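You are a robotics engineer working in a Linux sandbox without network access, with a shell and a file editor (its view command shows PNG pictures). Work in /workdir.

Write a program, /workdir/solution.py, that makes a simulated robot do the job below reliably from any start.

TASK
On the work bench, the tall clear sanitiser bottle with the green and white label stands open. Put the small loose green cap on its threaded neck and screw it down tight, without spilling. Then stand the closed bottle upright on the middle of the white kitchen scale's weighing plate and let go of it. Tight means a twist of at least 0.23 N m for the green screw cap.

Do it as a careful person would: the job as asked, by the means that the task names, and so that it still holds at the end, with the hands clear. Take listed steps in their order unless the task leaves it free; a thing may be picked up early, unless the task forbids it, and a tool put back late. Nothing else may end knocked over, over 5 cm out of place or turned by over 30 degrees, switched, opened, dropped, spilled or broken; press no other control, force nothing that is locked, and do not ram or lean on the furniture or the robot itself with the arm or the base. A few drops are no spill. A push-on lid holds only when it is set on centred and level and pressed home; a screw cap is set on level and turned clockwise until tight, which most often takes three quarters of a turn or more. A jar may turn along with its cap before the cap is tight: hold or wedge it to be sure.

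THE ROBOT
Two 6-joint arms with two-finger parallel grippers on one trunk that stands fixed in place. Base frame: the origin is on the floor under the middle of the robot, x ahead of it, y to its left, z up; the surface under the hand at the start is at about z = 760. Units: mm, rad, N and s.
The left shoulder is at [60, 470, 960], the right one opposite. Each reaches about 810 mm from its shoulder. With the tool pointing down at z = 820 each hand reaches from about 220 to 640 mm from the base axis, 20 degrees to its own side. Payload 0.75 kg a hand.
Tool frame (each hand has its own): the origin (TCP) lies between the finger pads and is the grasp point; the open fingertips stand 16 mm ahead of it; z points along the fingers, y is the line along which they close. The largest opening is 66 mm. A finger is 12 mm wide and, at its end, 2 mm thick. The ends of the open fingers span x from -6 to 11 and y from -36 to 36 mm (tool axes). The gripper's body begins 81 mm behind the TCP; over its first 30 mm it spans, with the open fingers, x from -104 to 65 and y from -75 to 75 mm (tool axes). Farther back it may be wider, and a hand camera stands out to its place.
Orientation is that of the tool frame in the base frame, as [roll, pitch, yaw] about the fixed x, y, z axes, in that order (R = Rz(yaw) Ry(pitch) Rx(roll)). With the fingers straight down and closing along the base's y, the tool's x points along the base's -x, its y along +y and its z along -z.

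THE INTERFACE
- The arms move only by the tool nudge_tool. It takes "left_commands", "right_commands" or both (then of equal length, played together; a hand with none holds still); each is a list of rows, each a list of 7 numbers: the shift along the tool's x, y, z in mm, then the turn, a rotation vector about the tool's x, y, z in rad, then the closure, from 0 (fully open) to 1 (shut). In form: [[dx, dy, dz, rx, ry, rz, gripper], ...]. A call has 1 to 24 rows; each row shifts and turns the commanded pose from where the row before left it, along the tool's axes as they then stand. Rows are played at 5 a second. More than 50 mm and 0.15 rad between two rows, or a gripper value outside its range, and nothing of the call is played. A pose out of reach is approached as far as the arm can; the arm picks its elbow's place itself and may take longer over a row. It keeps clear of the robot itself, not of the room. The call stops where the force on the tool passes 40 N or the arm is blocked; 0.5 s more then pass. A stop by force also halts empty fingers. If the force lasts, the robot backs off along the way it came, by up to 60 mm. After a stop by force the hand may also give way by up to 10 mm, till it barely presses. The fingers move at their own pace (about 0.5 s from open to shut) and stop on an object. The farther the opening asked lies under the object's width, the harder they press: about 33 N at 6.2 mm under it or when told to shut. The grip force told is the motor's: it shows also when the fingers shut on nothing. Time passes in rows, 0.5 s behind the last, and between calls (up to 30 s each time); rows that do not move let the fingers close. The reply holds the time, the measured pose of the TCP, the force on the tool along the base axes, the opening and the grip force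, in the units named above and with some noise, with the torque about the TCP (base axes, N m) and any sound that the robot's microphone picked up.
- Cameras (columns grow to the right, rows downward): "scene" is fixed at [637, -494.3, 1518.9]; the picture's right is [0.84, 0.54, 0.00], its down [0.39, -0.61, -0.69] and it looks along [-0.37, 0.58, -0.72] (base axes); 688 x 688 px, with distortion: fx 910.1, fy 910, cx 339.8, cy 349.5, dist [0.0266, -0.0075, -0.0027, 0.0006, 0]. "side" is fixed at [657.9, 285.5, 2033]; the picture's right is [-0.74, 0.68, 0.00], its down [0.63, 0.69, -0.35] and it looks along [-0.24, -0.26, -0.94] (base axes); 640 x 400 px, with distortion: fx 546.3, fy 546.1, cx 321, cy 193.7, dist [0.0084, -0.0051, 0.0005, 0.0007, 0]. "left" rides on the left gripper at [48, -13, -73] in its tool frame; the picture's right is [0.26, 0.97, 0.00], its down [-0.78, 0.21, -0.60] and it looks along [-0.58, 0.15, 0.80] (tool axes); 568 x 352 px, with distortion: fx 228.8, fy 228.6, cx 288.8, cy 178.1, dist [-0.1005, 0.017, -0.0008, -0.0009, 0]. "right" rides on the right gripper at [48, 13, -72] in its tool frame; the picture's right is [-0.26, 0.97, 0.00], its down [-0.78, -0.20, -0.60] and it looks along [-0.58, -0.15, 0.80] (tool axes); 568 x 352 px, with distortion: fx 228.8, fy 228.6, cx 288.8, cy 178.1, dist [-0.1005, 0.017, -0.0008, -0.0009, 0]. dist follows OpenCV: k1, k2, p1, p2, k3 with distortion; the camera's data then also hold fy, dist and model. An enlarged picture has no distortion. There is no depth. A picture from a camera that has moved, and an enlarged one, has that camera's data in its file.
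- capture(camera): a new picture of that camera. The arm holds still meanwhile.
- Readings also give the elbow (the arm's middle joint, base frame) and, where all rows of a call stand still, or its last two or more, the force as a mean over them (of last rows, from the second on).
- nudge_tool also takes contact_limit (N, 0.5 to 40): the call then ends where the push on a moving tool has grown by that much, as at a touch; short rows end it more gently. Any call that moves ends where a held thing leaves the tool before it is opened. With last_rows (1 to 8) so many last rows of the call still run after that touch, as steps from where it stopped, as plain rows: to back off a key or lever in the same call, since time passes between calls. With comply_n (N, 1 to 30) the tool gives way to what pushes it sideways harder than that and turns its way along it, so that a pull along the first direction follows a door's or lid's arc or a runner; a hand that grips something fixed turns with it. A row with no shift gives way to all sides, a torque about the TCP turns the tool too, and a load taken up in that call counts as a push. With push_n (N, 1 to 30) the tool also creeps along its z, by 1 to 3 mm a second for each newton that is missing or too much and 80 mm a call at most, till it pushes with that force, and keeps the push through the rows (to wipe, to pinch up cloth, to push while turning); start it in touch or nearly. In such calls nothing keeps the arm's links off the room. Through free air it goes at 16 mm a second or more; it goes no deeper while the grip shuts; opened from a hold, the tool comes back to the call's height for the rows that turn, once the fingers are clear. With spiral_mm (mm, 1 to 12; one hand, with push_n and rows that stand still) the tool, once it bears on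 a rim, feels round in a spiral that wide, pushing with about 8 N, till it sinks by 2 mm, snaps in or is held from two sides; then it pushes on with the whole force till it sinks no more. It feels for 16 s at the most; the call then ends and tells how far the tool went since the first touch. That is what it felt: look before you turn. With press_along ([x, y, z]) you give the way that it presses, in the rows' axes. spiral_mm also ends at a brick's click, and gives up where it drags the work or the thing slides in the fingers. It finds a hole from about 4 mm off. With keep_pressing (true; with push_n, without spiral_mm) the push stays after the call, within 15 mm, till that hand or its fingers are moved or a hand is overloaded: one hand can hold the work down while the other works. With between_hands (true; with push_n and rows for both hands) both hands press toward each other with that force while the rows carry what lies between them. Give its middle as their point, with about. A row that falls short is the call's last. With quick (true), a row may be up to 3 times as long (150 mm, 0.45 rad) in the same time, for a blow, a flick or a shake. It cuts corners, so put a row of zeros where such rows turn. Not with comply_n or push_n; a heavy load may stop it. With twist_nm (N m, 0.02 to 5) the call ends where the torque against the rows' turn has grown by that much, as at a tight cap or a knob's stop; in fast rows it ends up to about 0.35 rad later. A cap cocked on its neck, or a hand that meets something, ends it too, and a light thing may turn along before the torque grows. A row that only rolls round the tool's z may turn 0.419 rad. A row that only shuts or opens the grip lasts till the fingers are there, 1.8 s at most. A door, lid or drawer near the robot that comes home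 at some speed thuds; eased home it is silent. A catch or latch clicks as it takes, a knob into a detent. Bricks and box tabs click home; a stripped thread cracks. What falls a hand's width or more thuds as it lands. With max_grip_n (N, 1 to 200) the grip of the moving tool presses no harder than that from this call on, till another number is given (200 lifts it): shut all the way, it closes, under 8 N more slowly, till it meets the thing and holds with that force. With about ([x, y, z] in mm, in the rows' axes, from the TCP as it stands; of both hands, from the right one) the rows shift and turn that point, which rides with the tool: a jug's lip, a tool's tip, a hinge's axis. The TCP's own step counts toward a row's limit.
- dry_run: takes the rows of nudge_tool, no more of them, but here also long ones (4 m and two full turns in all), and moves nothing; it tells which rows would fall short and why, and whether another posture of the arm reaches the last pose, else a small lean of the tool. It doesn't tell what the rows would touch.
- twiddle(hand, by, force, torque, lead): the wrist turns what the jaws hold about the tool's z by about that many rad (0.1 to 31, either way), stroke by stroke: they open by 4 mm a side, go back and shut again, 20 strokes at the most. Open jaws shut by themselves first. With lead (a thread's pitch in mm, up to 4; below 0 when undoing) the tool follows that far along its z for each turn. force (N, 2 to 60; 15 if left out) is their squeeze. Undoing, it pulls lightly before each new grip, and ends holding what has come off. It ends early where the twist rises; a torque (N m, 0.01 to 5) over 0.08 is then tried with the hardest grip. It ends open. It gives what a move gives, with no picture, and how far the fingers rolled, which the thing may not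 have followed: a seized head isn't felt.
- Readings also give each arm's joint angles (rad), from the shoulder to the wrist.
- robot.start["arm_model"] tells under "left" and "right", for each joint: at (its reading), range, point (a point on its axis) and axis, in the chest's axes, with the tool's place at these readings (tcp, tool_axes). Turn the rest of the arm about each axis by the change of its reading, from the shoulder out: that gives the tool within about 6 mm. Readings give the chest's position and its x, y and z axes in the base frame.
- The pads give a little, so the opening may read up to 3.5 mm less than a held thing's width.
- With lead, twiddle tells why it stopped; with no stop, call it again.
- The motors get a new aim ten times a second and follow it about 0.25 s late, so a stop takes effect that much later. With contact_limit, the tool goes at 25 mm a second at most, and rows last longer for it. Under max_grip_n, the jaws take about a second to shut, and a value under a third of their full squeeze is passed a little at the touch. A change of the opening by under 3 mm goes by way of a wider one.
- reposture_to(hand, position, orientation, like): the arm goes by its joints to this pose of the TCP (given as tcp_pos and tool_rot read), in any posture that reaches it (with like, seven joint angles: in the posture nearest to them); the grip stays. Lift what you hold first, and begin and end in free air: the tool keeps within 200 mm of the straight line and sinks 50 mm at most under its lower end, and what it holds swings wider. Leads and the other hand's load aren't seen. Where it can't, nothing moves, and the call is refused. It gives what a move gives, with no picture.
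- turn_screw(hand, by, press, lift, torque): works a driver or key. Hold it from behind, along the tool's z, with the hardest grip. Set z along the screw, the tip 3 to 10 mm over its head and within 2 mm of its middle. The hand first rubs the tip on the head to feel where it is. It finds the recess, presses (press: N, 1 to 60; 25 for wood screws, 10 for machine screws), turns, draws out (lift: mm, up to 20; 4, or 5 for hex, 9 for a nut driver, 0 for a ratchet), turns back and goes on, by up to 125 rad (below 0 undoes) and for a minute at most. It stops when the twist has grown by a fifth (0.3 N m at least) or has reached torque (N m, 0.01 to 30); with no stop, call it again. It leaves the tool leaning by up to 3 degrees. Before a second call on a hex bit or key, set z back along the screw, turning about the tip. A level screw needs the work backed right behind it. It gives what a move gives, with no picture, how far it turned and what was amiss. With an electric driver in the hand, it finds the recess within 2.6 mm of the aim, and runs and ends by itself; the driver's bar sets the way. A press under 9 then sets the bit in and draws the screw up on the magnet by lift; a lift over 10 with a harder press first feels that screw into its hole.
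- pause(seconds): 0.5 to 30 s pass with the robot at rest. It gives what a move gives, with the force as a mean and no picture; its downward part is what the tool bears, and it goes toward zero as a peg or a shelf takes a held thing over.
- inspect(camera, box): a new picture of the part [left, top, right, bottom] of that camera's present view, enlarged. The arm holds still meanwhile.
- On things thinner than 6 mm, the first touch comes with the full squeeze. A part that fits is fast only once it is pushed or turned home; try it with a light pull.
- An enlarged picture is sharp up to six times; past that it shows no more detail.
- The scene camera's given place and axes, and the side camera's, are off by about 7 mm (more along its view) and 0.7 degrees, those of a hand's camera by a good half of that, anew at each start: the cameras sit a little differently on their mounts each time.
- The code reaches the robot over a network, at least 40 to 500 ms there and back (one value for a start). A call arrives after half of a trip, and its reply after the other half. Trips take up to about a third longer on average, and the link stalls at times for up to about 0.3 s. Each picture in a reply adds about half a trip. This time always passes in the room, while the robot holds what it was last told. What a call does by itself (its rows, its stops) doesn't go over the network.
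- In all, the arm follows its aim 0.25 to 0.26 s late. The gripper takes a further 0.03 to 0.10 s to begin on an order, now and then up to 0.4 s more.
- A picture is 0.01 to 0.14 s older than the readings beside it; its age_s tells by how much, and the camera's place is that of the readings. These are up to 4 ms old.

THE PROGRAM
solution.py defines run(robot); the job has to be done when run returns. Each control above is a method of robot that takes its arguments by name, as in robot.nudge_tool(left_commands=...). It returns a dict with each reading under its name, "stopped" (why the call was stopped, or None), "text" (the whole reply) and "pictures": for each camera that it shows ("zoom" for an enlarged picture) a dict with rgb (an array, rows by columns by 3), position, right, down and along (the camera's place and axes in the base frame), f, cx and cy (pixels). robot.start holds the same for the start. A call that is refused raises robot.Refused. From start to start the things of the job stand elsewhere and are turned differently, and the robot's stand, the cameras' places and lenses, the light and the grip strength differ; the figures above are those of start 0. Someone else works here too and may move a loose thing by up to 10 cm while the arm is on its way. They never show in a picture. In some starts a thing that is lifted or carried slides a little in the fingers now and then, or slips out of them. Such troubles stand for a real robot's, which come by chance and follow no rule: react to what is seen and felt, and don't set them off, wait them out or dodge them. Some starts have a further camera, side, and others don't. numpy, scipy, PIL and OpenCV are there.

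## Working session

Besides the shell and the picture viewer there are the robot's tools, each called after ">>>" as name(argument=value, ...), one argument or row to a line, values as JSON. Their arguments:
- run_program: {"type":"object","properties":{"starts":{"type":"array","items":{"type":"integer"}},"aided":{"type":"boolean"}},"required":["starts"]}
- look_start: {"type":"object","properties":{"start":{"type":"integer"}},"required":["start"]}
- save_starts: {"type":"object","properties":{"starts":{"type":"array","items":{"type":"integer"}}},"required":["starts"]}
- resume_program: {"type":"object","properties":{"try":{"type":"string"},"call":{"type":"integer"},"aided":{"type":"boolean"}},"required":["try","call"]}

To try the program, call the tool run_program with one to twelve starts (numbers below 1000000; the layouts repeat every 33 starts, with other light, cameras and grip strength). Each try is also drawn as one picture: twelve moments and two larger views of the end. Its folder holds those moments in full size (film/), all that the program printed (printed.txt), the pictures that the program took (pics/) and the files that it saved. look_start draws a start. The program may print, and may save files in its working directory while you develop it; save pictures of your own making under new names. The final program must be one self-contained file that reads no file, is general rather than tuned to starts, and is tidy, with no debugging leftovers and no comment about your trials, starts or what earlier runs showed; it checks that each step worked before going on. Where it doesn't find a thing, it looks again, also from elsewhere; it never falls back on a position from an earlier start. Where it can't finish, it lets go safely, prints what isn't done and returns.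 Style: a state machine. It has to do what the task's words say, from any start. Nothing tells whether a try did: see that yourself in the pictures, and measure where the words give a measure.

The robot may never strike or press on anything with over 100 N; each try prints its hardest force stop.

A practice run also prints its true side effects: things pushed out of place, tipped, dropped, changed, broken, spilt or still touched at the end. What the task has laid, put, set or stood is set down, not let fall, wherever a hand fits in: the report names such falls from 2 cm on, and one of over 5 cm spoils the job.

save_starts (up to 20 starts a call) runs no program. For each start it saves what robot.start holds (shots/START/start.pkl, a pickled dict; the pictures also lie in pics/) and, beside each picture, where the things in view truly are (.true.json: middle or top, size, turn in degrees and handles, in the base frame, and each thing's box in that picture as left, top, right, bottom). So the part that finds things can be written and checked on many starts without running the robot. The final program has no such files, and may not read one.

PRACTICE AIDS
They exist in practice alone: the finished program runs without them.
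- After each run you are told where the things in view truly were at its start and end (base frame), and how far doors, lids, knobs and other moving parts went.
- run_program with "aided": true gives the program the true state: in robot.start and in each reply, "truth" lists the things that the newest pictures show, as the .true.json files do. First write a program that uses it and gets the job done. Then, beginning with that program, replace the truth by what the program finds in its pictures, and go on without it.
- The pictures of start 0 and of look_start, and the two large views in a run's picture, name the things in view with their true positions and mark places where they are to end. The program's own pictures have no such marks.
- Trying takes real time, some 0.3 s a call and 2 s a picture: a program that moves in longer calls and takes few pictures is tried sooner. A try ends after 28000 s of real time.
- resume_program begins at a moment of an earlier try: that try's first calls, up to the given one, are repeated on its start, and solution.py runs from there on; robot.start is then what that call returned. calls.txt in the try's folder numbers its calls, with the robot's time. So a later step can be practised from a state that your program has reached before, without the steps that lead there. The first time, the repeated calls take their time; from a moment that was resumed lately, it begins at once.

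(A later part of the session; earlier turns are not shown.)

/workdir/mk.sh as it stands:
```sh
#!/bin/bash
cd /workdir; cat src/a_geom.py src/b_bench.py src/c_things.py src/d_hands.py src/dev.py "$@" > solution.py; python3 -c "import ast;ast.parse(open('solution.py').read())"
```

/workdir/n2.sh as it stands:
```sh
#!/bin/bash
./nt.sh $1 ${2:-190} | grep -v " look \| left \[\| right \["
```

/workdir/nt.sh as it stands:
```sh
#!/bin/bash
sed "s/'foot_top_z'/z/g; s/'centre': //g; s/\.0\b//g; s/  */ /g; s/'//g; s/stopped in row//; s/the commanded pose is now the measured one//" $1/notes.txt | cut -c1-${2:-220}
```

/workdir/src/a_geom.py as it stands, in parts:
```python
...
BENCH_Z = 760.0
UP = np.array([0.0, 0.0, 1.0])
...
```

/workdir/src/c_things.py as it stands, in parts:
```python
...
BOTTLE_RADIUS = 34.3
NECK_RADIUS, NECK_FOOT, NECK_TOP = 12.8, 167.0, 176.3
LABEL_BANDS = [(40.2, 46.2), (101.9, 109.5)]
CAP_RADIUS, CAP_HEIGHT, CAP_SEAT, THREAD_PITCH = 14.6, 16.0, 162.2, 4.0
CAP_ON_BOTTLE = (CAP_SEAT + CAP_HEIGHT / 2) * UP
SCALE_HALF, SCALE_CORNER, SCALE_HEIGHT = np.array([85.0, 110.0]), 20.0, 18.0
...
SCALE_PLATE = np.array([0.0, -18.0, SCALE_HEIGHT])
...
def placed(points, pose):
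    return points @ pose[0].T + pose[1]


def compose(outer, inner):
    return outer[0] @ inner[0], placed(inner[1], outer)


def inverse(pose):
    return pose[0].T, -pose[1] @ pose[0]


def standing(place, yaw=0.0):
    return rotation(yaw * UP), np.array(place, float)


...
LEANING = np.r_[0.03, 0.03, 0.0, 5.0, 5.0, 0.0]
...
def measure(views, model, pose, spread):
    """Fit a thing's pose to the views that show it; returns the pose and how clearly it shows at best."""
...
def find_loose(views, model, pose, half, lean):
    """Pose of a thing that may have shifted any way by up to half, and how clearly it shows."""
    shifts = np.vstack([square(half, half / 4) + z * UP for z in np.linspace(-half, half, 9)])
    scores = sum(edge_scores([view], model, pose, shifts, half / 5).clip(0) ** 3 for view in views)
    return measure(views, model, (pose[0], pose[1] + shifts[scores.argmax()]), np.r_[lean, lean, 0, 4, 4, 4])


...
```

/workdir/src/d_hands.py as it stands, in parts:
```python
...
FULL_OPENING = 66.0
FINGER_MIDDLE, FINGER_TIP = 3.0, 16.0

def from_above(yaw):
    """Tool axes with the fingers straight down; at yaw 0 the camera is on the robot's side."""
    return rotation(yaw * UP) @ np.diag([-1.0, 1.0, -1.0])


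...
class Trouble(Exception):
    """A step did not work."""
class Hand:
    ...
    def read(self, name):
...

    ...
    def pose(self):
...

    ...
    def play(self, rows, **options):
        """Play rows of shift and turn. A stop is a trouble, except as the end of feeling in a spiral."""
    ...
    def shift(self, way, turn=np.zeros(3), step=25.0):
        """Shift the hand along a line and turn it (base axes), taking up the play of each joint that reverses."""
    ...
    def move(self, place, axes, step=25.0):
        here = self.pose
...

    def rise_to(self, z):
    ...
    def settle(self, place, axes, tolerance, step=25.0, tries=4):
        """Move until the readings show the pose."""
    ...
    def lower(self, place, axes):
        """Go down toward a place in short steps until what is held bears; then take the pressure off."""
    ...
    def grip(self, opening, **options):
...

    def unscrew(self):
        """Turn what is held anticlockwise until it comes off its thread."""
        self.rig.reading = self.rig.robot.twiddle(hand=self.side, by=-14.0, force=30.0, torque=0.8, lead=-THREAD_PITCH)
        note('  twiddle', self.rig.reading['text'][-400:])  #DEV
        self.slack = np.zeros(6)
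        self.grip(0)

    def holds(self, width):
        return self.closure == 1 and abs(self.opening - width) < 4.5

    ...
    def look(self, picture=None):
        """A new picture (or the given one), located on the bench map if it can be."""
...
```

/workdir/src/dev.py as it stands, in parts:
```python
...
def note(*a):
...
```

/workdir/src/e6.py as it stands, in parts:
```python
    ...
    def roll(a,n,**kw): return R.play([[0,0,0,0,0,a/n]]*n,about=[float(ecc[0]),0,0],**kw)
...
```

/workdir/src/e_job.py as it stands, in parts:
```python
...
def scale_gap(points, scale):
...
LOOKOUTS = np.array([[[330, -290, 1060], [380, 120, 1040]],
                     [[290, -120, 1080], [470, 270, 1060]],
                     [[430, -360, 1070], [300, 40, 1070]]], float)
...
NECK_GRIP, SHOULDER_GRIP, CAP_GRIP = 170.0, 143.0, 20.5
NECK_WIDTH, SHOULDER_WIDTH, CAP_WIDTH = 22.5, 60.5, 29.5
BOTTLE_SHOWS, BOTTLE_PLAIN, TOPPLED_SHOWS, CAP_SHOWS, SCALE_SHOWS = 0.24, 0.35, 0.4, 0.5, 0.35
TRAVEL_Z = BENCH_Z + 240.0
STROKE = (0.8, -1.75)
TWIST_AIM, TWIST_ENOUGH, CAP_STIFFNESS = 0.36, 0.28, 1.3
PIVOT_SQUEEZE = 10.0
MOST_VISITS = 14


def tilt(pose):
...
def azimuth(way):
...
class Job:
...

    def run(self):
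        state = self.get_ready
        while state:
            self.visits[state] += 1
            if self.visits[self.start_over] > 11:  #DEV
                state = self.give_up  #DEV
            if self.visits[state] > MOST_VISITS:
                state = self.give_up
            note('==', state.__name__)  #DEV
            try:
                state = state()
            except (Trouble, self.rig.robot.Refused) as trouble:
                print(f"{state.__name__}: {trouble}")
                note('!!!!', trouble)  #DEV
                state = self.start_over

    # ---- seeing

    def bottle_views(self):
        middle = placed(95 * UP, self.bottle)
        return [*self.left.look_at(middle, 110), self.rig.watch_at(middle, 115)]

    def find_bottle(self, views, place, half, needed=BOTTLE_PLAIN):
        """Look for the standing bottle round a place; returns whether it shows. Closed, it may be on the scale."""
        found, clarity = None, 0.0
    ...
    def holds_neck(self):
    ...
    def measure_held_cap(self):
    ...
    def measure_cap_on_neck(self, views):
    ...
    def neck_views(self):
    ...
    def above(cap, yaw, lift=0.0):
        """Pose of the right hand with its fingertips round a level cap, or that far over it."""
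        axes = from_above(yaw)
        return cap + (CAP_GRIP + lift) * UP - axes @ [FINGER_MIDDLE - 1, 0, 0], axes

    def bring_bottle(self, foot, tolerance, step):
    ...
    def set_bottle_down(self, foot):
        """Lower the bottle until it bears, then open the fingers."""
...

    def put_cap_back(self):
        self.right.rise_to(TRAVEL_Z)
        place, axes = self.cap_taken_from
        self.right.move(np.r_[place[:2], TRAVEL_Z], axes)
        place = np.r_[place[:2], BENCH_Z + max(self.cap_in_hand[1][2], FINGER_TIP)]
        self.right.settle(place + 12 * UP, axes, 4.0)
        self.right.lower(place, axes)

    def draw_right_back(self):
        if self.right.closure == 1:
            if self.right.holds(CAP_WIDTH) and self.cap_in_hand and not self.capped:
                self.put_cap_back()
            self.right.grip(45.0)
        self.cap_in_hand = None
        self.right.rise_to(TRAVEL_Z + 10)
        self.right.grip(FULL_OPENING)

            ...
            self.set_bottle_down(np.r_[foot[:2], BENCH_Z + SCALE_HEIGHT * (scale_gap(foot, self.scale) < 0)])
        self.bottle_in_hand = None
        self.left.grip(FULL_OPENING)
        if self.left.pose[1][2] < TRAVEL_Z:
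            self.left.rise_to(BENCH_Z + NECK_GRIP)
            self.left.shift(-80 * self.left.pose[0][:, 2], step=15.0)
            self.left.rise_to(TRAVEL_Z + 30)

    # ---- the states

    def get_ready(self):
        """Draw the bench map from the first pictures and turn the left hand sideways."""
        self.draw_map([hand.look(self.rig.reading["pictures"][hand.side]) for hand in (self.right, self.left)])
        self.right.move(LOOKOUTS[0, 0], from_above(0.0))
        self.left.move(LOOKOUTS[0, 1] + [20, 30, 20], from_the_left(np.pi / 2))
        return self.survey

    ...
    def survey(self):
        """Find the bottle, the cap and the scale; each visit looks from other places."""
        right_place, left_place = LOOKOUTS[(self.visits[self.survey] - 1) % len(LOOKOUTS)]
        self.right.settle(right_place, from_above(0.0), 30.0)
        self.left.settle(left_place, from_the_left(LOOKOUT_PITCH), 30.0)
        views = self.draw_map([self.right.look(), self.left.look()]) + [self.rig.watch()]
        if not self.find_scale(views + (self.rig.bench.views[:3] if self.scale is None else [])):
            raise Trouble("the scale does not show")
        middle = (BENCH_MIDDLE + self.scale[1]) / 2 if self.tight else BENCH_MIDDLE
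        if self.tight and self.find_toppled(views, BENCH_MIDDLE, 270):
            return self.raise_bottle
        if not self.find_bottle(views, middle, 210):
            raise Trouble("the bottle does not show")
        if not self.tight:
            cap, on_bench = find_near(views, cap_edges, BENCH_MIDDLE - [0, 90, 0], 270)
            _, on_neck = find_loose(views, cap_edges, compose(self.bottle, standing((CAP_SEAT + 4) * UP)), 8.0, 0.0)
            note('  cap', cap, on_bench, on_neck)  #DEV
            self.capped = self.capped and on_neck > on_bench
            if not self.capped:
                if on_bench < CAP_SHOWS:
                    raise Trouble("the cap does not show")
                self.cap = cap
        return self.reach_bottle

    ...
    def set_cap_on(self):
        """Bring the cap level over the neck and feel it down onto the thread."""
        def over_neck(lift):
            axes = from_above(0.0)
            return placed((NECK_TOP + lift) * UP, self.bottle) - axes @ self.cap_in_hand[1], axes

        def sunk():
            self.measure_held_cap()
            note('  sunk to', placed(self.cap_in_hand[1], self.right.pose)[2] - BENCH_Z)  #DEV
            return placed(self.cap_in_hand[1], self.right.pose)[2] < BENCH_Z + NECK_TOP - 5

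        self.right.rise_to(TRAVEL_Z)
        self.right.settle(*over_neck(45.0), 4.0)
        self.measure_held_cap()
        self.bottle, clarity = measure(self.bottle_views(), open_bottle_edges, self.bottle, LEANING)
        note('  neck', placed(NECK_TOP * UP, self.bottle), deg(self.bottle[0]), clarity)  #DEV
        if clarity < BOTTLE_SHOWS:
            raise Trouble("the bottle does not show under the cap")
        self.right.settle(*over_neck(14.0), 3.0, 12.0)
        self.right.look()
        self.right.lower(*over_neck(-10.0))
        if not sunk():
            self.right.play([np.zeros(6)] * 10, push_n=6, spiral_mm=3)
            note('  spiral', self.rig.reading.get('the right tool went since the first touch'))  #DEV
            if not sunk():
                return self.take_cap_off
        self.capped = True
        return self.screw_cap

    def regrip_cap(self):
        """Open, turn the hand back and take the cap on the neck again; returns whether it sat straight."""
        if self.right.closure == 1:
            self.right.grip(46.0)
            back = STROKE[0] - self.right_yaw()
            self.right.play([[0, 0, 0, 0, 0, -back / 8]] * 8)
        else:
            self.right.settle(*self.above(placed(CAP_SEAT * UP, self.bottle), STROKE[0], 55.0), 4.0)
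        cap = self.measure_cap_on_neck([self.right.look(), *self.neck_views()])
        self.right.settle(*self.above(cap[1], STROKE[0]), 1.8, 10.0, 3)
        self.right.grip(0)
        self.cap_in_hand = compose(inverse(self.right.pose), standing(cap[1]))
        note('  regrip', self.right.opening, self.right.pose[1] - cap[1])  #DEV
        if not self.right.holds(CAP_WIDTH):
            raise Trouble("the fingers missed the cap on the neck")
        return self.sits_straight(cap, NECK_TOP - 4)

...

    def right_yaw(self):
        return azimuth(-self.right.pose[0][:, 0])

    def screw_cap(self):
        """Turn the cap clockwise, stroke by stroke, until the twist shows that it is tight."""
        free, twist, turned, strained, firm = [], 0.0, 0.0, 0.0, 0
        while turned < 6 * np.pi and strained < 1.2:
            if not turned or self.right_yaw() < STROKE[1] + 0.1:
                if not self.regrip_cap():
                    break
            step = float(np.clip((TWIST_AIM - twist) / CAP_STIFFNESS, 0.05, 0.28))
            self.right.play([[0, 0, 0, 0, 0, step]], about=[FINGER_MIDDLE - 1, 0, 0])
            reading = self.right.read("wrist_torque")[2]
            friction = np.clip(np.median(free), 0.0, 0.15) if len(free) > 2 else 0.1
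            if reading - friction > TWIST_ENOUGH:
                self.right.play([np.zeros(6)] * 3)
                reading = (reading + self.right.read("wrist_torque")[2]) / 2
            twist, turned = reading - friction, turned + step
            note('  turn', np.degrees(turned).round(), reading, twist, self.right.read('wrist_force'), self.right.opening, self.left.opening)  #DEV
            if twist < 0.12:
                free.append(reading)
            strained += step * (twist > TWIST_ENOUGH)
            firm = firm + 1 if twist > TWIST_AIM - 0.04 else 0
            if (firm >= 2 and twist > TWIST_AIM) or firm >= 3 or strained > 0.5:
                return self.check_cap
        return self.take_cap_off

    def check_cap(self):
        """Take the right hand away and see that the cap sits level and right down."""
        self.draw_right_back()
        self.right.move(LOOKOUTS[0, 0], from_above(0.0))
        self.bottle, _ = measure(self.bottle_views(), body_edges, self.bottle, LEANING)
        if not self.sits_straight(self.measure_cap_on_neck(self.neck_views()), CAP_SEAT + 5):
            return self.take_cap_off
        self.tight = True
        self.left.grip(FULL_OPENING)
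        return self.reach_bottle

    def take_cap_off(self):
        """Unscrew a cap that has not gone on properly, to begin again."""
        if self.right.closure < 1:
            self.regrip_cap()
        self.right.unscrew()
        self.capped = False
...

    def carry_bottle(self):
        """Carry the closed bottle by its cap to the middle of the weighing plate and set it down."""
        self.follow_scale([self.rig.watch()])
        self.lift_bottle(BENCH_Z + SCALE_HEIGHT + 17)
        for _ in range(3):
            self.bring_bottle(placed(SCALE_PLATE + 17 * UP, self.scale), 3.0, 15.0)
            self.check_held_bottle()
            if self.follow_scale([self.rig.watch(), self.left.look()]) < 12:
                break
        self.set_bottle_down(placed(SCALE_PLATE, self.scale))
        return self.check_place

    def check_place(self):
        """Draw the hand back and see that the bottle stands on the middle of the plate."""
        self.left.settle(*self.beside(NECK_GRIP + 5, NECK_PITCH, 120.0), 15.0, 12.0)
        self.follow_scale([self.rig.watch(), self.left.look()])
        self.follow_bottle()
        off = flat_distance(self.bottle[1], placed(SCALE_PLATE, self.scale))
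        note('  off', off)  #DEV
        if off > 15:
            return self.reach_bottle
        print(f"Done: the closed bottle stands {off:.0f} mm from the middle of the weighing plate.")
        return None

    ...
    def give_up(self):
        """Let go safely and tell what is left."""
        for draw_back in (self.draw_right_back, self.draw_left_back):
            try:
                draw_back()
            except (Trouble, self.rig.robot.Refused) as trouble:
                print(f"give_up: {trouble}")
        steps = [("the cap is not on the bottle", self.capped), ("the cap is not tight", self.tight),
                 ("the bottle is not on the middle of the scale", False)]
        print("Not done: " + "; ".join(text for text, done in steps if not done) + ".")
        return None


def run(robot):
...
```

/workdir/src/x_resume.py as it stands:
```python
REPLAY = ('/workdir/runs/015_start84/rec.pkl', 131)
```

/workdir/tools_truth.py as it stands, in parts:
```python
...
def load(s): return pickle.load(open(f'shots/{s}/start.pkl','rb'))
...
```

```bash
cd /workdir && python3 - <<'E'
p='src/d_hands.py'; s=open(p).read()
a=s.index('    def unscrew(self):'); b=s.index('    def holds(self')
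s=s[:a]+'''    def roll(self, angle):
        """Turn clockwise about the line between the fingertips."""
        count = int(np.ceil(abs(angle) / 0.33))
        self.play([[0, 0, 0, 0, 0, angle / count]] * count, about=[TIP_MIDDLE, 0, 0])

'''+s[b:]
s=s.replace("FINGER_MIDDLE, FINGER_TIP = 3.0, 16.0","FINGER_MIDDLE, TIP_MIDDLE, FINGER_TIP = 3.0, 2.0, 16.0")
open(p,'w').write(s)
p='src/c_things.py'; s=open(p).read()
s=s.replace("CAP_RADIUS, CAP_HEIGHT, CAP_SEAT, THREAD_PITCH = 14.6, 16.0, 162.2, 4.0","CAP_RADIUS, CAP_HEIGHT, CAP_SEAT = 14.6, 16.0, 162.2")
open(p,'w').write(s)
p='src/e_job.py'; s=open(p).read()
s=s.replace("FINGER_MIDDLE - 1","TIP_MIDDLE")
a=s.index('    def regrip_cap(self):'); b=s.index('    def carry_bottle(self')
s=s[:a]+'''    def screw_cap(self):
        """Turn the cap clockwise, stroke by stroke, until the twist shows that it is tight."""
        free, twist, turned, strained, firm = [], 0.0, 0.0, 0.0, 0
        while turned < MOST_TURNS * 2 * np.pi:
            if not turned or self.right_yaw() < STROKE_END + 0.1:
                self.regrip_cap(STROKE_START)
            step = float(np.clip((TWIST_AIM - twist) / CAP_STIFFNESS, 0.05, 0.28))
            self.right.roll(step)
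            reading = self.right.read("wrist_torque")[2]
            friction = np.clip(np.median(free), 0.0, 0.15) if len(free) > 2 else 0.1
            if reading - friction > TWIST_ENOUGH:
                self.right.play([np.zeros(6)] * 3)
                reading = (reading + self.right.read("wrist_torque")[2]) / 2
            twist, turned = reading - friction, turned + step
            note('  turn', np.degrees(turned).round(), reading, twist, self.right.read('wrist_force'), self.right.opening, self.left.opening)  #DEV
            if twist < 0.12:
                free.append(reading)
            strained += step * (twist > TWIST_ENOUGH)
            firm = firm + 1 if twist > TWIST_AIM - 0.04 else 0
            if (firm >= 2 and twist > TWIST_AIM) or firm >= 3 or strained > 0.5:
                jammed = turned < LEAST_TURNS * 2 * np.pi and self.visits[self.screw_cap] % 2
                return self.screw_cap if jammed else self.check_cap
        return self.take_cap_off

    def check_cap(self):
        """Take the right hand away and see that the cap sits level and right down."""
        self.draw_right_back()
        self.right.move(LOOKOUTS[0, 0], from_above(0.0))
        self.bottle, _ = measure(self.bottle_views(), body_edges, self.bottle, LEANING)
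        cap = compose(inverse(self.bottle), self.measure_cap_on_neck(self.neck_views()))
        if cap[1][2] > CAP_SEAT + 5 or tilt(cap) > 8:
            return self.take_cap_off
        self.tight = True
        self.left.grip(FULL_OPENING)
        return self.reach_bottle

    def take_cap_off(self):
        """Unscrew a cap that has not gone on properly, to begin again."""
        for _ in range(4):
            self.regrip_cap(STROKE_END)
            self.right.roll(STROKE_END - STROKE_START)
        self.lift_cap_off()
        return self.start_over

'''+s[b:]
s=s.replace('''    def put_cap_back(self):
''','''    def right_yaw(self):
        return azimuth(-self.right.pose[0][:, 0])

    def regrip_cap(self, yaw):
        """Open, turn the hand to a yaw and take the cap on the neck again, centred and level."""
        if self.right.closure == 1:
            self.right.grip(46.0)
            self.right.roll(self.right_yaw() - yaw)
        else:
            self.right.settle(*self.above(placed(CAP_SEAT * UP, self.bottle), yaw, 55.0), 4.0)
        cap = self.measure_cap_on_neck([self.right.look(), *self.neck_views()])
        self.right.settle(*self.above(cap[1], yaw), 1.8, 10.0, 3)
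        self.right.grip(0)
        self.cap_in_hand = compose(inverse(self.right.pose), standing(cap[1]))
        note('  regrip', self.right.opening, self.right.pose[1] - cap[1])  #DEV
        if not self.right.holds(CAP_WIDTH):
            raise Trouble("the fingers missed the cap on the neck")

    def lift_cap_off(self):
        """Lift the cap from the neck and see that the bottle stays behind."""
        note('==', 'lift', self.left.pose[1], self.right.read('wrist_force'))  #DEV
        self.right.shift(15 * UP, step=5.0)
        bottle, _ = find_loose(self.bottle_views(), body_edges, self.bottle, 8.0, 0.03)
        note('==', 'lifted', bottle[1], self.left.pose[1], self.right.read('wrist_force'))  #DEV
        if bottle[1][2] > BENCH_Z + 4:
            self.right.shift(-15 * UP, step=5.0)
            raise Trouble("the cap does not come off")
        self.capped = False

    def put_cap_back(self):
''')
s=s.replace('''        self.right.look()
        self.right.lower(*over_neck(-10.0))
''','''        self.right.look()
        self.capped = True
        self.right.lower(*over_neck(-10.0))
''')
s=s.replace('''            if not sunk():
                return self.take_cap_off
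        self.capped = True
''','''            if not sunk():
                self.lift_cap_off()
                raise Trouble("the cap does not go onto the neck")
''')
s=s.replace("STROKE = (0.8, -1.75)\n","STROKE_START, STROKE_END, LEAST_TURNS, MOST_TURNS = 0.8, -1.75, 0.6, 3.0\n")
a=s.index('    def draw_right_back(self):'); b=s.index('    # ---- the states')
s=s[:a]+'''    def put_bottle_back(self):
        foot = compose(self.left.pose, self.bottle_in_hand)[1]
        if self.tight and abs(scale_gap(foot, self.scale)) < BOTTLE_RADIUS:
            foot = placed(SCALE_PLATE, self.scale)
            self.bring_bottle(foot + 12 * UP, 4.0, 10.0)
        self.set_bottle_down(np.r_[foot[:2], BENCH_Z + SCALE_HEIGHT * (scale_gap(foot, self.scale) < 0)])

    def draw_right_back(self):
        if self.cap_in_hand and self.right.holds(CAP_WIDTH) and not self.capped:
            self.attempt(self.put_cap_back)
        self.cap_in_hand = None
        if self.right.closure == 1:
            self.right.grip(45.0)
        self.right.rise_to(TRAVEL_Z + 10)
        self.right.grip(FULL_OPENING)

    def draw_left_back(self):
        if self.bottle_in_hand and self.holds_neck():
            self.attempt(self.put_bottle_back)
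        self.bottle_in_hand = None
        self.left.grip(FULL_OPENING)
        if self.left.pose[1][2] < TRAVEL_Z:
            self.left.rise_to(BENCH_Z + NECK_GRIP)
            self.left.shift(-80 * self.left.pose[0][:, 2], step=15.0)
            self.left.rise_to(TRAVEL_Z + 30)

'''+s[b:]
a=s.index('    def run(self):'); b=s.index('    # ---- seeing')
s=s[:a]+'''    def run(self):
        state = self.get_ready
        while state != self.end:
            self.visits[state] += 1
            if self.visits[state] > MOST_VISITS:
                state = self.give_up
            state = self.attempt(state) or self.start_over

    def attempt(self, step):
        """What the step returns, or None if it went wrong."""
        note('==', step.__name__)  #DEV
        try:
            return step()
        except (Trouble, self.rig.robot.Refused, ValueError, IndexError, cv2.error) as trouble:
            print(f"{step.__name__}: {trouble}")
            note('!!!!', trouble, '' if isinstance(trouble, Trouble) else traceback.format_exc())  #DEV
            return None

'''+s[b:]
s=s.replace("while state != self.end:","while state is not END:")
s=s.replace('''weighing plate.")
        return None''','''weighing plate.")
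        return END''')
s=s.replace('''        for draw_back in (self.draw_right_back, self.draw_left_back):
            try:
                draw_back()
            except (Trouble, self.rig.robot.Refused) as trouble:
                print(f"give_up: {trouble}")
''','''        self.attempt(self.draw_right_back)
        self.attempt(self.draw_left_back)
''')
s=s.replace('''if not done) + ".")
        return None''','''if not done) + ".")
        return END''')
s=s.replace("MOST_VISITS = 14\n",'MOST_VISITS = 14\nEND = "end"\n')
open(p,'w').write(s)
E
grep -n "STROKE\[" src/e_job.py
cat > src/x_off.py <<'E'
def sabotage(job):
    """Take the cap off at three moments: when tight, when just sunk, and when it rests on the rim."""
    check, screw, put = job.check_cap, job.screw_cap, job.set_cap_on
    todo = ['tight', 'sunk', 'rim']
    def check_cap():
        if todo[:1] != ['tight']: return check()
        todo.pop(0); job.draw_right_back(); job.right.move(LOOKOUTS[0, 0], from_above(0.0)); return job.take_cap_off
    def screw_cap():
        if todo[:1] != ['sunk']: return screw()
        todo.pop(0); job.lift_cap_off(); return job.start_over
    def set_cap_on():
        if todo[:1] != ['rim']: return put()
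        todo.pop(0)
        axes = from_above(0.0)
        over = lambda lift: (placed((NECK_TOP + lift) * UP, job.bottle) + [3, 0, 0] - axes @ job.cap_in_hand[1], axes)
        job.right.rise_to(TRAVEL_Z); job.right.settle(*over(45.), 4.0); job.measure_held_cap()
        job.right.settle(*over(14.), 3.0, 12.0); job.right.look(); job.capped = True; job.right.lower(*over(-10.)); job.measure_held_cap()
        job.lift_cap_off(); return job.start_over
    job.check_cap, job.screw_cap, job.set_cap_on = check_cap, screw_cap, set_cap_on
    return job
E
./mk.sh src/e_job.py src/x_off.py src/x_resume.py
```

```text
(no output)
```

>>> resume_program(
  try="015_start84",
  call=131,
  aided=true,
)

```text
start 84: the program ran to its end; ended at 357 s after 163 calls; force stops 0; side effects: none; picture: runs/020_start84/film.png
truly, at the start (base frame, mm): sanitiser refill bottle middle [366.0, -57.0, 848.0], turned -127.0 degrees; kitchen scale pan top [520.0, 162.0, 778.0], turned 180.0 degrees; green screw cap middle [480.0, -140.0, 768.0], turned 180.0 degrees; kitchen scale tare button middle [465.0, 266.0, 779.0], slid to -0.0 (shut 0.0, open 2.0); pink spray button middle [620.0, -80.0, 871.0], slid to -0.0 (shut 0.0, open 5.0); kitchen scale middle [520.0, 180.0, 769.0], turned 180.0 degrees; clear spray cover middle [620.0, -80.0, 867.0], turned -170.0 degrees; small orange pump middle [625.0, -165.0, 871.0], slid to -0.0 (shut 0.0, open 6.0); white spray button middle [620.0, -250.0, 871.0], slid to -0.0 (shut 0.0, open 5.0); orange pump top middle [620.0, -165.0, 812.0], turned 4.0 degrees; clear spray cover middle [620.0, -250.0, 867.0], turned 165.0 degrees; pink spray top middle [620.0, -80.0, 813.0], turned -170.0 degrees; white spray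 top middle [620.0, -250.0, 813.0], turned 165.0 degrees
truly, at the end (base frame, mm): sanitiser refill bottle middle [334.0, -77.0, 848.0], turned -130.0 degrees; kitchen scale pan top [520.0, 162.0, 778.0], turned 180.0 degrees; green screw cap middle [334.0, -77.0, 933.0], turned 177.0 degrees; kitchen scale tare button middle [465.0, 266.0, 779.0], slid to -0.0 (shut 0.0, open 2.0); kitchen scale middle [520.0, 180.0, 769.0], turned 180.0 degrees; pink spray button middle [620.0, -80.0, 871.0], slid to -0.0 (shut 0.0, open 5.0); clear spray cover middle [620.0, -80.0, 867.0], turned -170.0 degrees; small orange pump middle [625.0, -165.0, 871.0], slid to -0.0 (shut 0.0, open 6.0); pink spray top middle [620.0, -80.0, 813.0], turned -170.0 degrees; orange pump top middle [620.0, -165.0, 812.0], turned 4.0 degrees; white spray button middle [620.0, -250.0, 871.0], slid to -0.0 (shut 0.0, open 5.0); clear spray cover middle [620.0, -250.0, 867.0], turned 165.0 degrees; white spray top middle [620.0, -250.0, 813.0], turned 165.0 degrees; blue spray button middle [770.0, 40.0, 871.0], slid to -0.0 (shut 0.0, open 5.0); clear spray cover middle [770.0, 40.0, 867.0], turned 180.0 degrees; small orange-topped lotion bottle middle [620.0, -165.0, 805.0], turned 4.0 degrees
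truly, parts that move: kitchen scale tare button slides from 0 (shut) to 2 (open) mm: -0 at the start, -0 to -0 on the way, -0 at the end; pink spray button slides from 0 (shut) to 5 (open) mm: -0 at the start, -0 to -0 on the way, -0 at the end; small orange pump slides from 0 (shut) to 6 (open) mm: -0 at the start, -0 to -0 on the way, -0 at the end; white spray button slides from 0 (shut) to 5 (open) mm: -0 at the start, -0 to -0 on the way, -0 at the end; large white pump head slides from 0 (shut) to 14 (open) mm: -0 at the start, -0 to -0 on the way, -0 at the end; blue spray button slides from 0 (shut) to 5 (open) mm: -0 at the start, -0 to -0 on the way, -0 at the end
take_cap_off: stopped in row 8 (right hand): the held thing left the tool; the commanded pose is now the measured one
survey: the bottle does not show
survey: the cap does not show
survey: the cap does not show
survey: the bottle does not show
survey: the cap does not show
survey: the cap does not show
survey: the bottle does not show
survey: the cap does not show
survey: the cap does not show
survey: the bottle does not show
survey: the cap does not show
survey: the cap does not show
Not done: the cap is not on the bottle; the cap is not tight; the bottle is not on the middle of the scale.
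```

```bash
cd /workdir && ./n2.sh runs/020_start84 230 | awk '/^\[131/{f=1} f' | head -48
```

```text
[131 131s] turn 352 0.48 0.43 [2.5, 3.6, -0.1] 28.8 61.9
[131 131s] == check_cap | T [[340, -74, 848], -127, 1, [760, 937]] [[340, -73, 930], 136, 1, [922, 938]]
[135 151s] == take_cap_off | T [[340, -74, 848], -127, 0, [760, 936]] [[339, -74, 930], 137, 0, [922, 938]]
[139 155s] cap on neck [340.9 -71.9 921.7] [ 0.1 1.6 -0. ] 0.84 [ -0.7 -0.3 161.7] | T [[340, -74, 848], -127, 0, [760, 936]] [[339, -74, 930], 137, 0, [922, 938]]
[143 161s] regrip 29 [-0.6 -2.7 21. ]
[149 167s] cap on neck [338.5 -73.1 923.6] [-3.1 1.9 -0. ] 0.87 [ -3. -1.5 163.6] | T [[338, -76, 848], -127, 1, [760, 937]] [[338, -74, 932], -77, 1, [924, 940]]
[153 172s] regrip 28.8 [ 0.2 -3.3 21.1]
[159 177s] cap on neck [340.3 -72.9 925. ] [-0.6 0.7 -0. ] 0.87 [ -1.2 -1.3 165.1] | T [[339, -74, 848], -127, 0, [760, 937]] [[339, -75, 933], 70, 0, [925, 941]]
[163 182s] regrip 28.6 [ 0.1 -1.4 19.9]
[169 188s] cap on neck [341.5 -71.9 925.5] [-0.9 0.6 -0. ] 0.88 [ -0.1 -0.3 165.5] | T [[340, -74, 848], -127, 0, [760, 936]] [[340, -74, 934], -148, 0, [926, 942]]
[171 191s] regrip 28.6 [-0.5 -4.1 20.1]
[172 193s] STOP nudge_tool  8 (right hand): the held thing left the tool; 
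[172 193s] !!!!  8 (right hand): the held thing left the tool;  
[172 193s] == start_over | T [[328, -79, 850], -129, 4, [759, 940]] [[323, -82, 935], 178, 4, [925, 944]]
[179 204s] == survey | T [[333, -77, 848], -130, 0, [760, 936]] [[333, -77, 933], 177, 0, [925, 941]]
[184 208s] scale [521.7 164.7 778. ] [0. 0. 0.] 0.69 2.34
[184 208s] bottle [334.6 -74.5 760. ] 0.55 210
[184 208s] cap [623.4 -77.4 760. ] 0.39 0.74
[184 208s] == reach_bottle | T [[333, -77, 848], -130, 0, [760, 936]] [[333, -77, 933], 177, 0, [925, 941]]
[188 215s] bottle [334.8 -74.4 760. ] 0.66 18
[191 218s] bottle [335.1 -74.7 760. ] 0.5 18
[195 222s] bottle [335.2 -74.6 760. ] 0.49 18
[195 222s] == shift_bottle | T [[333, -77, 848], -130, 0, [760, 936]] [[333, -77, 933], 177, 0, [925, 941]]
[195 222s] spot [335.2 -74.6 760. ]
[195 222s] == hold_bottle | T [[333, -77, 848], -130, 0, [760, 936]] [[333, -77, 933], 177, 0, [925, 941]]
[200 226s] hold 61.2 [336.1 -70.2 900.8] [335.7 -74.8 760. ] [-0.4 -0.4 0. ] 0.44 | T [[334, -77, 848], -130, 0, [760, 936]] [[334, -77, 933], 177, 0, [925, 941]]
[200 226s] == screw_cap | T [[334, -77, 848], -130, 0, [760, 936]] [[334, -77, 933], 177, 0, [925, 941]]
[200 226s] == lift [336.1 -70.2 900.8] [3.2, 6.1, 1] | T [[334, -77, 848], -130, 0, [760, 936]] [[334, -77, 933], 177, 0, [925, 941]]
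[203 229s] == lifted [335.4 -74.1 759.2] [336.1 -70.9 900.8] [-7.8, -13.7, -9.7] | T [[334, -77, 848], -130, 0, [760, 936]] [[334, -77, 933], 177, 0, [925, 941]]
[203 229s] == start_over | T [[334, -77, 848], -130, 0, [760, 936]] [[334, -77, 933], 177, 0, [925, 941]]
[208 236s] == survey | T [[334, -77, 848], -130, 0, [760, 936]] [[334, -77, 933], 177, 0, [925, 941]]
[213 241s] scale [522.1 163.8 778. ] [ 0. 0. -0.] 0.73 1.2
[213 241s] bottle [334.9 -74.4 760. ] 0.32 210
[213 241s] !!!! the bottle does not show 
[213 241s] == start_over | T [[334, -77, 848], -130, 0, [760, 936]] [[334, -77, 933], 177, 0, [925, 941]]
[215 246s] == survey | T [[334, -77, 848], -130, 0, [760, 936]] [[334, -77, 933], 177, 0, [925, 941]]
[220 250s] scale [521.8 164.1 778. ] [0. 0. 0.] 0.73 2.02
[220 250s] bottle [335.5 -75.1 760. ] 0.52 210
[220 250s] cap [ 622.3 -248.4 760. ] 0.37 0.9
[220 250s] !!!! the cap does not show 
[220 250s] == start_over | T [[334, -77, 848], -130, 0, [760, 936]] [[334, -77, 933], 177, 0, [925, 941]]
[222 256s] == survey | T [[334, -77, 848], -130, 0, [760, 936]] [[334, -77, 933], 177, 0, [925, 941]]
[227 260s] scale [521.8 164.5 778. ] [ 0. 0. -0.] 0.71 2.42
[227 260s] bottle [335.5 -74.8 760. ] 0.56 210
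[227 260s] cap [622.9 -78.1 760. ] 0.38 0.72
[227 260s] !!!! the cap does not show 
[227 260s] == start_over | T [[334, -77, 848], -130, 0, [760, 936]] [[334, -77, 933], 177, 0, [925, 941]]
[229 265s] == survey | T [[334, -77, 848], -130, 0, [760, 936]] [[334, -77, 933], 177, 0, [925, 941]]
```

View /workdir/runs/020_start84/film.png

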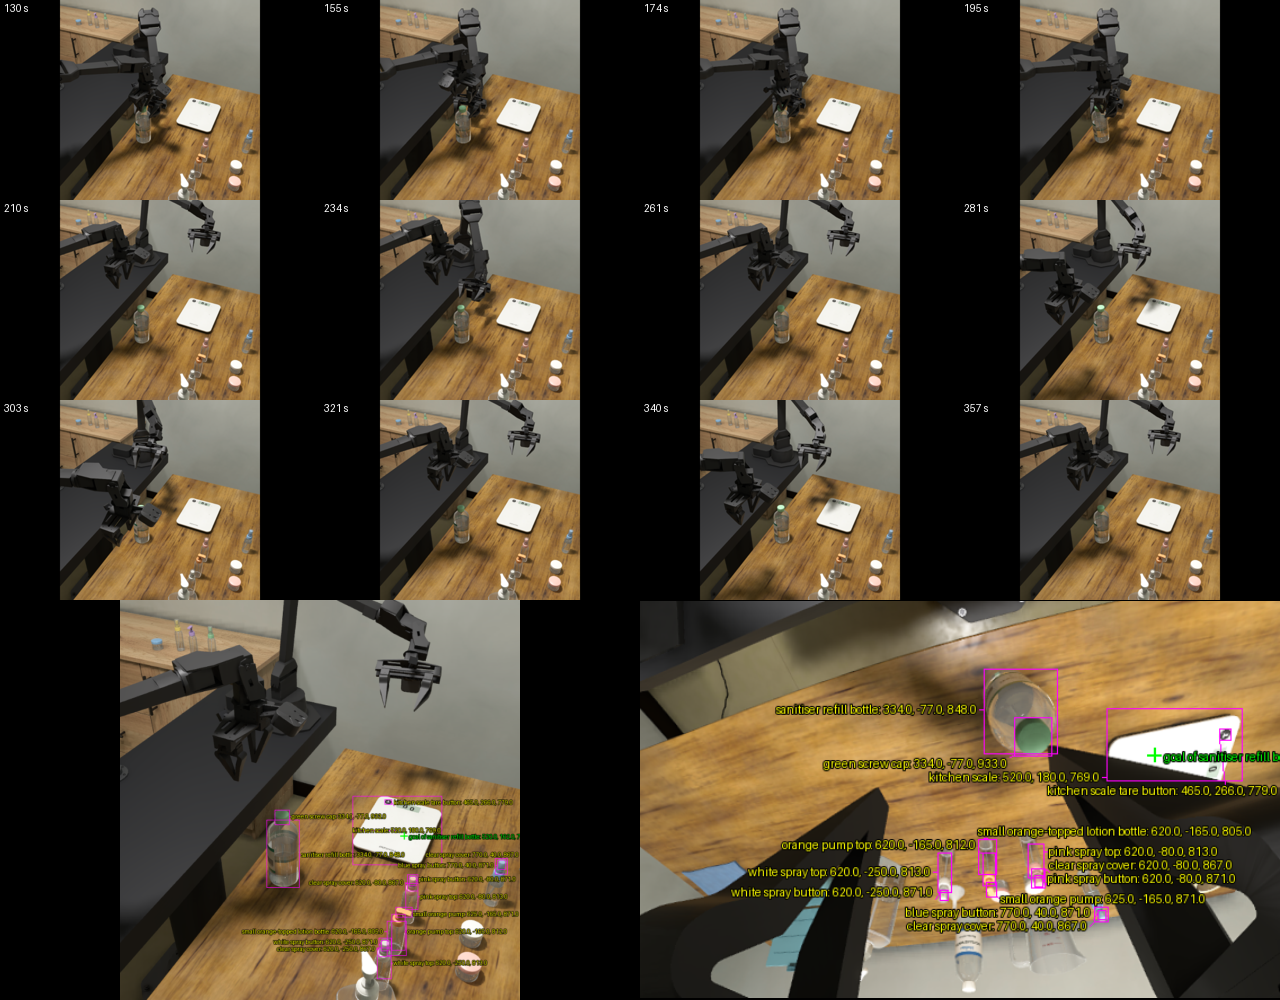

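```bash
cd /workdir && python3 - <<'E'
import pickle,numpy as np
np.set_printoptions(precision=2,suppress=True,linewidth=200)
d=pickle.load(open('/workdir/runs/020_start84/rec.pkl','rb'))
for k,(n,kw,r) in enumerate(d['calls'],1):
    if 142<=k<=174 and n=='nudge_tool':
        rows=np.array(kw.get('right_commands',kw.get('left_commands')))
        print(k,len(rows),rows.sum(0)[:6],rows[-1,6],'|',r['t'],r['right_tcp_pos'],r['right_tool_rot'],r['right_wrist_force'],r['right_wrist_torque'][2],r['right_gripper_width'],r['right_joint angles'][-1],r['left_tcp_pos'],r['left_gripper_width'],r['stopped'])
print(d['start']['arm_model']['right']['range'])
E
```

```text
142 1 [ 0.3   0.94 -3.42  0.    0.01  0.  ] 0.0 | 159.8 [335.3, -67.3, 940.8] [3.037, -0.035, 1.389] [11.2, 18.5, 0.3] -0.04 65.8 2.782 [337.2, -75.4, 906.2] 61.9 None
143 1 [0. 0. 0. 0. 0. 0.] 1.0 | 161.3 [336.4, -68.0, 941.2] [3.037, -0.037, 1.387] [9.6, 17.1, 0.7] -0.02 29.0 2.779 [336.8, -75.5, 906.2] 61.9 None
144 8 [ 0.    0.    0.    0.    0.   -2.55] 1.0 | 163.6 [334.5, -65.9, 943.8] [-3.088, 0.091, -2.36] [-7.2, -9.2, -10.4] -0.01 29.0 0.244 [333.6, -77.1, 907.0] 61.9 None
145 1 [0. 0. 0. 0. 0. 0.] 0.303030303030303 | 164.6 [336.3, -66.3, 946.1] [-3.077, 0.092, -2.346] [-5.5, -8.2, -5.6] -0.06 46.1 0.232 [335.3, -76.5, 906.6] 61.9 None
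146 8 [0.   0.   0.   0.   0.   2.55] 0.303030303030303 | 166.9 [336.8, -68.2, 944.3] [3.038, -0.035, 1.398] [6.8, 10.1, 1.0] -0.01 46.1 2.766 [335.5, -76.4, 906.6] 61.9 None
150 1 [-0.7  -4.86 -0.4   0.    0.01 -0.01] 0.303030303030303 | 169.0 [332.9, -67.4, 941.4] [3.039, -0.037, 1.398] [11.3, 18.1, 0.9] -0.01 46.1 2.775 [335.6, -76.3, 906.6] 61.9 None
151 1 [ 1.64  2.7  -5.16  0.    0.01 -0.  ] 0.303030303030303 | 169.9 [331.5, -67.7, 942.1] [3.048, -0.038, 1.407] [-0.3, 0.9, -8.1] -0.01 46.1 2.763 [335.7, -76.3, 906.6] 61.9 None
152 1 [-0.13  3.11 -1.63 -0.01 -0.    0.01] 0.303030303030303 | 170.7 [333.2, -69.0, 944.3] [3.047, -0.039, 1.402] [-1.0, -0.3, -8.3] 0.04 46.1 2.763 [335.7, -76.3, 906.6] 61.9 None
153 1 [0. 0. 0. 0. 0. 0.] 1.0 | 171.8 [334.6, -69.6, 944.6] [3.045, -0.039, 1.4] [1.0, -0.8, -3.5] -0.02 28.8 2.763 [335.0, -76.5, 906.7] 61.9 None
154 8 [ 0.    0.    0.    0.    0.   -2.55] 1.0 | 174.1 [334.7, -66.3, 949.3] [-3.087, 0.094, -2.347] [-8.5, -12.1, -13.5] 0.04 28.8 0.229 [333.1, -77.6, 909.1] 61.9 None
155 1 [0. 0. 0. 0. 0. 0.] 0.303030303030303 | 175.1 [335.6, -66.5, 949.7] [-3.081, 0.096, -2.337] [-0.3, -1.6, -5.8] -0.02 45.6 0.222 [336.6, -75.8, 906.5] 61.9 None
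156 8 [0.   0.   0.   0.   0.   2.54] 0.303030303030303 | 177.3 [337.1, -67.2, 949.4] [3.039, -0.047, 1.414] [9.0, 13.1, -1.0] 0.05 45.6 2.747 [337.0, -75.6, 906.4] 61.9 None
160 1 [-5.55 -5.97 20.71  0.02 -0.05  0.01] 0.303030303030303 | 179.5 [333.9, -70.3, 944.7] [3.046, -0.032, 1.396] [1.5, 2.1, 3.4] -0.03 45.6 2.768 [337.1, -75.5, 906.3] 61.9 None
161 1 [ 4.65  2.47 -1.69 -0.01  0.02 -0.  ] 0.303030303030303 | 180.3 [333.8, -69.5, 941.6] [3.046, -0.028, 1.396] [-8.1, -15.6, -2.7] -0.01 45.6 2.77 [337.1, -75.5, 906.3] 61.9 None
162 1 [  2.56   3.85 -16.98  -0.01   0.04   0.  ] 0.303030303030303 | 181.3 [334.4, -66.6, 944.2] [3.047, -0.04, 1.403] [-2.5, -2.8, -7.5] -0.01 45.6 2.761 [337.2, -75.4, 906.3] 61.9 None
163 1 [0. 0. 0. 0. 0. 0.] 1.0 | 182.3 [336.3, -67.4, 944.8] [3.044, -0.04, 1.402] [0.7, 0.7, -0.6] 0.04 28.6 2.761 [336.5, -75.7, 906.5] 61.9 None
164 8 [ 0.    0.    0.    0.    0.   -2.55] 1.0 | 184.6 [338.6, -64.0, 951.0] [-3.092, 0.103, -2.349] [4.2, 4.5, 0.7] -0.02 28.3 0.223 [337.9, -75.0, 906.1] 61.9 None
165 1 [0. 0. 0. 0. 0. 0.] 0.303030303030303 | 185.7 [338.1, -63.2, 951.1] [-3.091, 0.105, -2.342] [2.8, 3.3, -1.0] -0.05 46.3 0.218 [338.0, -75.0, 906.1] 61.9 None
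166 8 [0.   0.   0.   0.   0.   2.54] 0.303030303030303 | 187.9 [338.3, -65.2, 946.7] [3.044, -0.052, 1.417] [10.1, 15.6, 1.6] -0.03 46.3 2.74 [338.1, -74.9, 906.1] 61.9 None
170 1 [-3.78 -4.72 15.25  0.01 -0.05  0.01] 0.303030303030303 | 190.1 [335.5, -67.8, 945.2] [3.042, -0.038, 1.394] [2.1, 0.5, 3.2] 0.02 46.3 2.77 [338.1, -74.9, 906.1] 61.9 None
171 1 [0. 0. 0. 0. 0. 0.] 1.0 | 191.1 [336.6, -69.1, 945.2] [3.037, -0.035, 1.393] [1.3, -0.7, 2.7] 0.04 28.6 2.773 [337.2, -75.4, 906.0] 61.9 None
172 8 [ 0.    0.    0.    0.    0.   -2.55] 1.0 | 193.4 [347.1, -71.6, 948.2] [-3.116, 0.121, -2.85] [-7.3, -10.7, -3.7] 0.07 0.0 0.719 [322.9, -81.6, 907.7] 61.9 stopped in row 8 (right hand): the held thing left the tool; the commanded pose is now the measured one
173 1 [0. 0. 0. 0. 0. 0.] 0.31818181818181823 | 194.8 [347.6, -70.7, 948.1] [-3.124, 0.122, -2.854] [3.6, 6.3, 3.0] -0.03 45.1 0.719 [323.0, -81.6, 907.7] 61.9 None
174 5 [ -9.75   0.6  -70.25  -0.01  -0.01   0.  ] 0.31818181818181823 | 196.4 [348.1, -69.4, 1002.3] [-3.115, 0.11, -2.852] [0.0, -0.5, -8.2] 0.01 45.1 0.7 [323.2, -81.5, 907.6] 61.9 None
[[-3.05433, 3.05433], [-1.81514, 1.22173], [0.0, 0.0], [0.03491, 3.10669], [-3.05433, 3.05433], [-1.8326, 2.19911], [-3.05433, 3.05433]]
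```

```bash
cd /workdir && python3 - <<'E'
p='src/e_job.py'; s=open(p).read()
s=s.replace('''            self.capped = self.capped and on_neck > on_bench
            if not self.capped:
                if on_bench < CAP_SHOWS:
                    raise Trouble("the cap does not show")
                self.cap = cap
''','''            if max(on_bench, on_neck) < CAP_SHOWS:
                raise Trouble("the cap does not show")
            self.capped = on_neck > on_bench and self.cap is not None
            if not self.capped:
                self.cap = cap
''')
s=s.replace('''        for _ in range(4):
            self.regrip_cap(STROKE_END)''','''        for _ in range(3):
            self.regrip_cap(STROKE_END)''')
open(p,'w').write(s)
p='src/x_off.py'; s=open(p).read()
s=s.replace("if todo[:1] != ['sunk']: return screw()","if todo[:1] != ['sunk'] or job.right.closure < 1: return screw()")
open(p,'w').write(s)
E
./mk.sh src/e_job.py src/x_off.py src/x_resume.py
```

```text
(no output)
```

>>> resume_program(
  try="015_start84",
  call=131,
  aided=true,
)

```text
start 84: the program ran to its end; ended at 561 s after 400 calls; force stops 0; side effects: none; picture: runs/021_start84/film.png
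truly, at the start (base frame, mm): sanitiser refill bottle middle [366.0, -57.0, 848.0], turned -127.0 degrees; kitchen scale pan top [520.0, 162.0, 778.0], turned 180.0 degrees; green screw cap middle [480.0, -140.0, 768.0], turned 180.0 degrees; kitchen scale tare button middle [465.0, 266.0, 779.0], slid to -0.0 (shut 0.0, open 2.0); pink spray button middle [620.0, -80.0, 871.0], slid to -0.0 (shut 0.0, open 5.0); kitchen scale middle [520.0, 180.0, 769.0], turned 180.0 degrees; clear spray cover middle [620.0, -80.0, 867.0], turned -170.0 degrees; small orange pump middle [625.0, -165.0, 871.0], slid to -0.0 (shut 0.0, open 6.0); white spray button middle [620.0, -250.0, 871.0], slid to -0.0 (shut 0.0, open 5.0); orange pump top middle [620.0, -165.0, 812.0], turned 4.0 degrees; clear spray cover middle [620.0, -250.0, 867.0], turned 165.0 degrees; pink spray top middle [620.0, -80.0, 813.0], turned -170.0 degrees; white spray top middle [620.0, -250.0, 813.0], turned 165.0 degrees
truly, at the end (base frame, mm): sanitiser refill bottle middle [514.0, 156.0, 866.0], turned -125.0 degrees; kitchen scale pan top [520.0, 162.0, 778.0], turned 180.0 degrees; green screw cap middle [514.0, 156.0, 948.0], turned 167.0 degrees; kitchen scale tare button middle [465.0, 266.0, 779.0], slid to -0.0 (shut 0.0, open 2.0); kitchen scale middle [520.0, 180.0, 769.0], turned 180.0 degrees; large white pump head middle [631.0, -390.0, 992.0], slid to -0.0 (shut 0.0, open 14.0); large white pump top middle [635.0, -395.0, 869.0], turned -146.0 degrees; white spray button middle [620.0, -250.0, 871.0], slid to -0.0 (shut 0.0, open 5.0); clear spray cover middle [620.0, -250.0, 867.0], turned 165.0 degrees; white spray top middle [620.0, -250.0, 813.0], turned 165.0 degrees; blue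 spray button middle [770.0, 40.0, 871.0], slid to -0.0 (shut 0.0, open 5.0); clear spray cover middle [770.0, 40.0, 867.0], turned 180.0 degrees; blue spray top middle [770.0, 40.0, 813.0], turned 180.0 degrees; small orange pump middle [625.0, -165.0, 871.0], slid to -0.0 (shut 0.0, open 6.0); orange pump top middle [620.0, -165.0, 812.0], turned 4.0 degrees; pink spray button middle [620.0, -80.0, 871.0], slid to -0.0 (shut 0.0, open 5.0)
truly, parts that move: kitchen scale tare button slides from 0 (shut) to 2 (open) mm: -0 at the start, -0 to -0 on the way, -0 at the end; pink spray button slides from 0 (shut) to 5 (open) mm: -0 at the start, -0 to -0 on the way, -0 at the end; small orange pump slides from 0 (shut) to 6 (open) mm: -0 at the start, -0 to -0 on the way, -0 at the end; white spray button slides from 0 (shut) to 5 (open) mm: -0 at the start, -0 to -0 on the way, -0 at the end; large white pump head slides from 0 (shut) to 14 (open) mm: -0 at the start, -0 to -0 on the way, -0 at the end; blue spray button slides from 0 (shut) to 5 (open) mm: -0 at the start, -0 to -0 on the way, -0 at the end
survey: the bottle does not show
Done: the closed bottle stands 9 mm from the middle of the weighing plate.
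```

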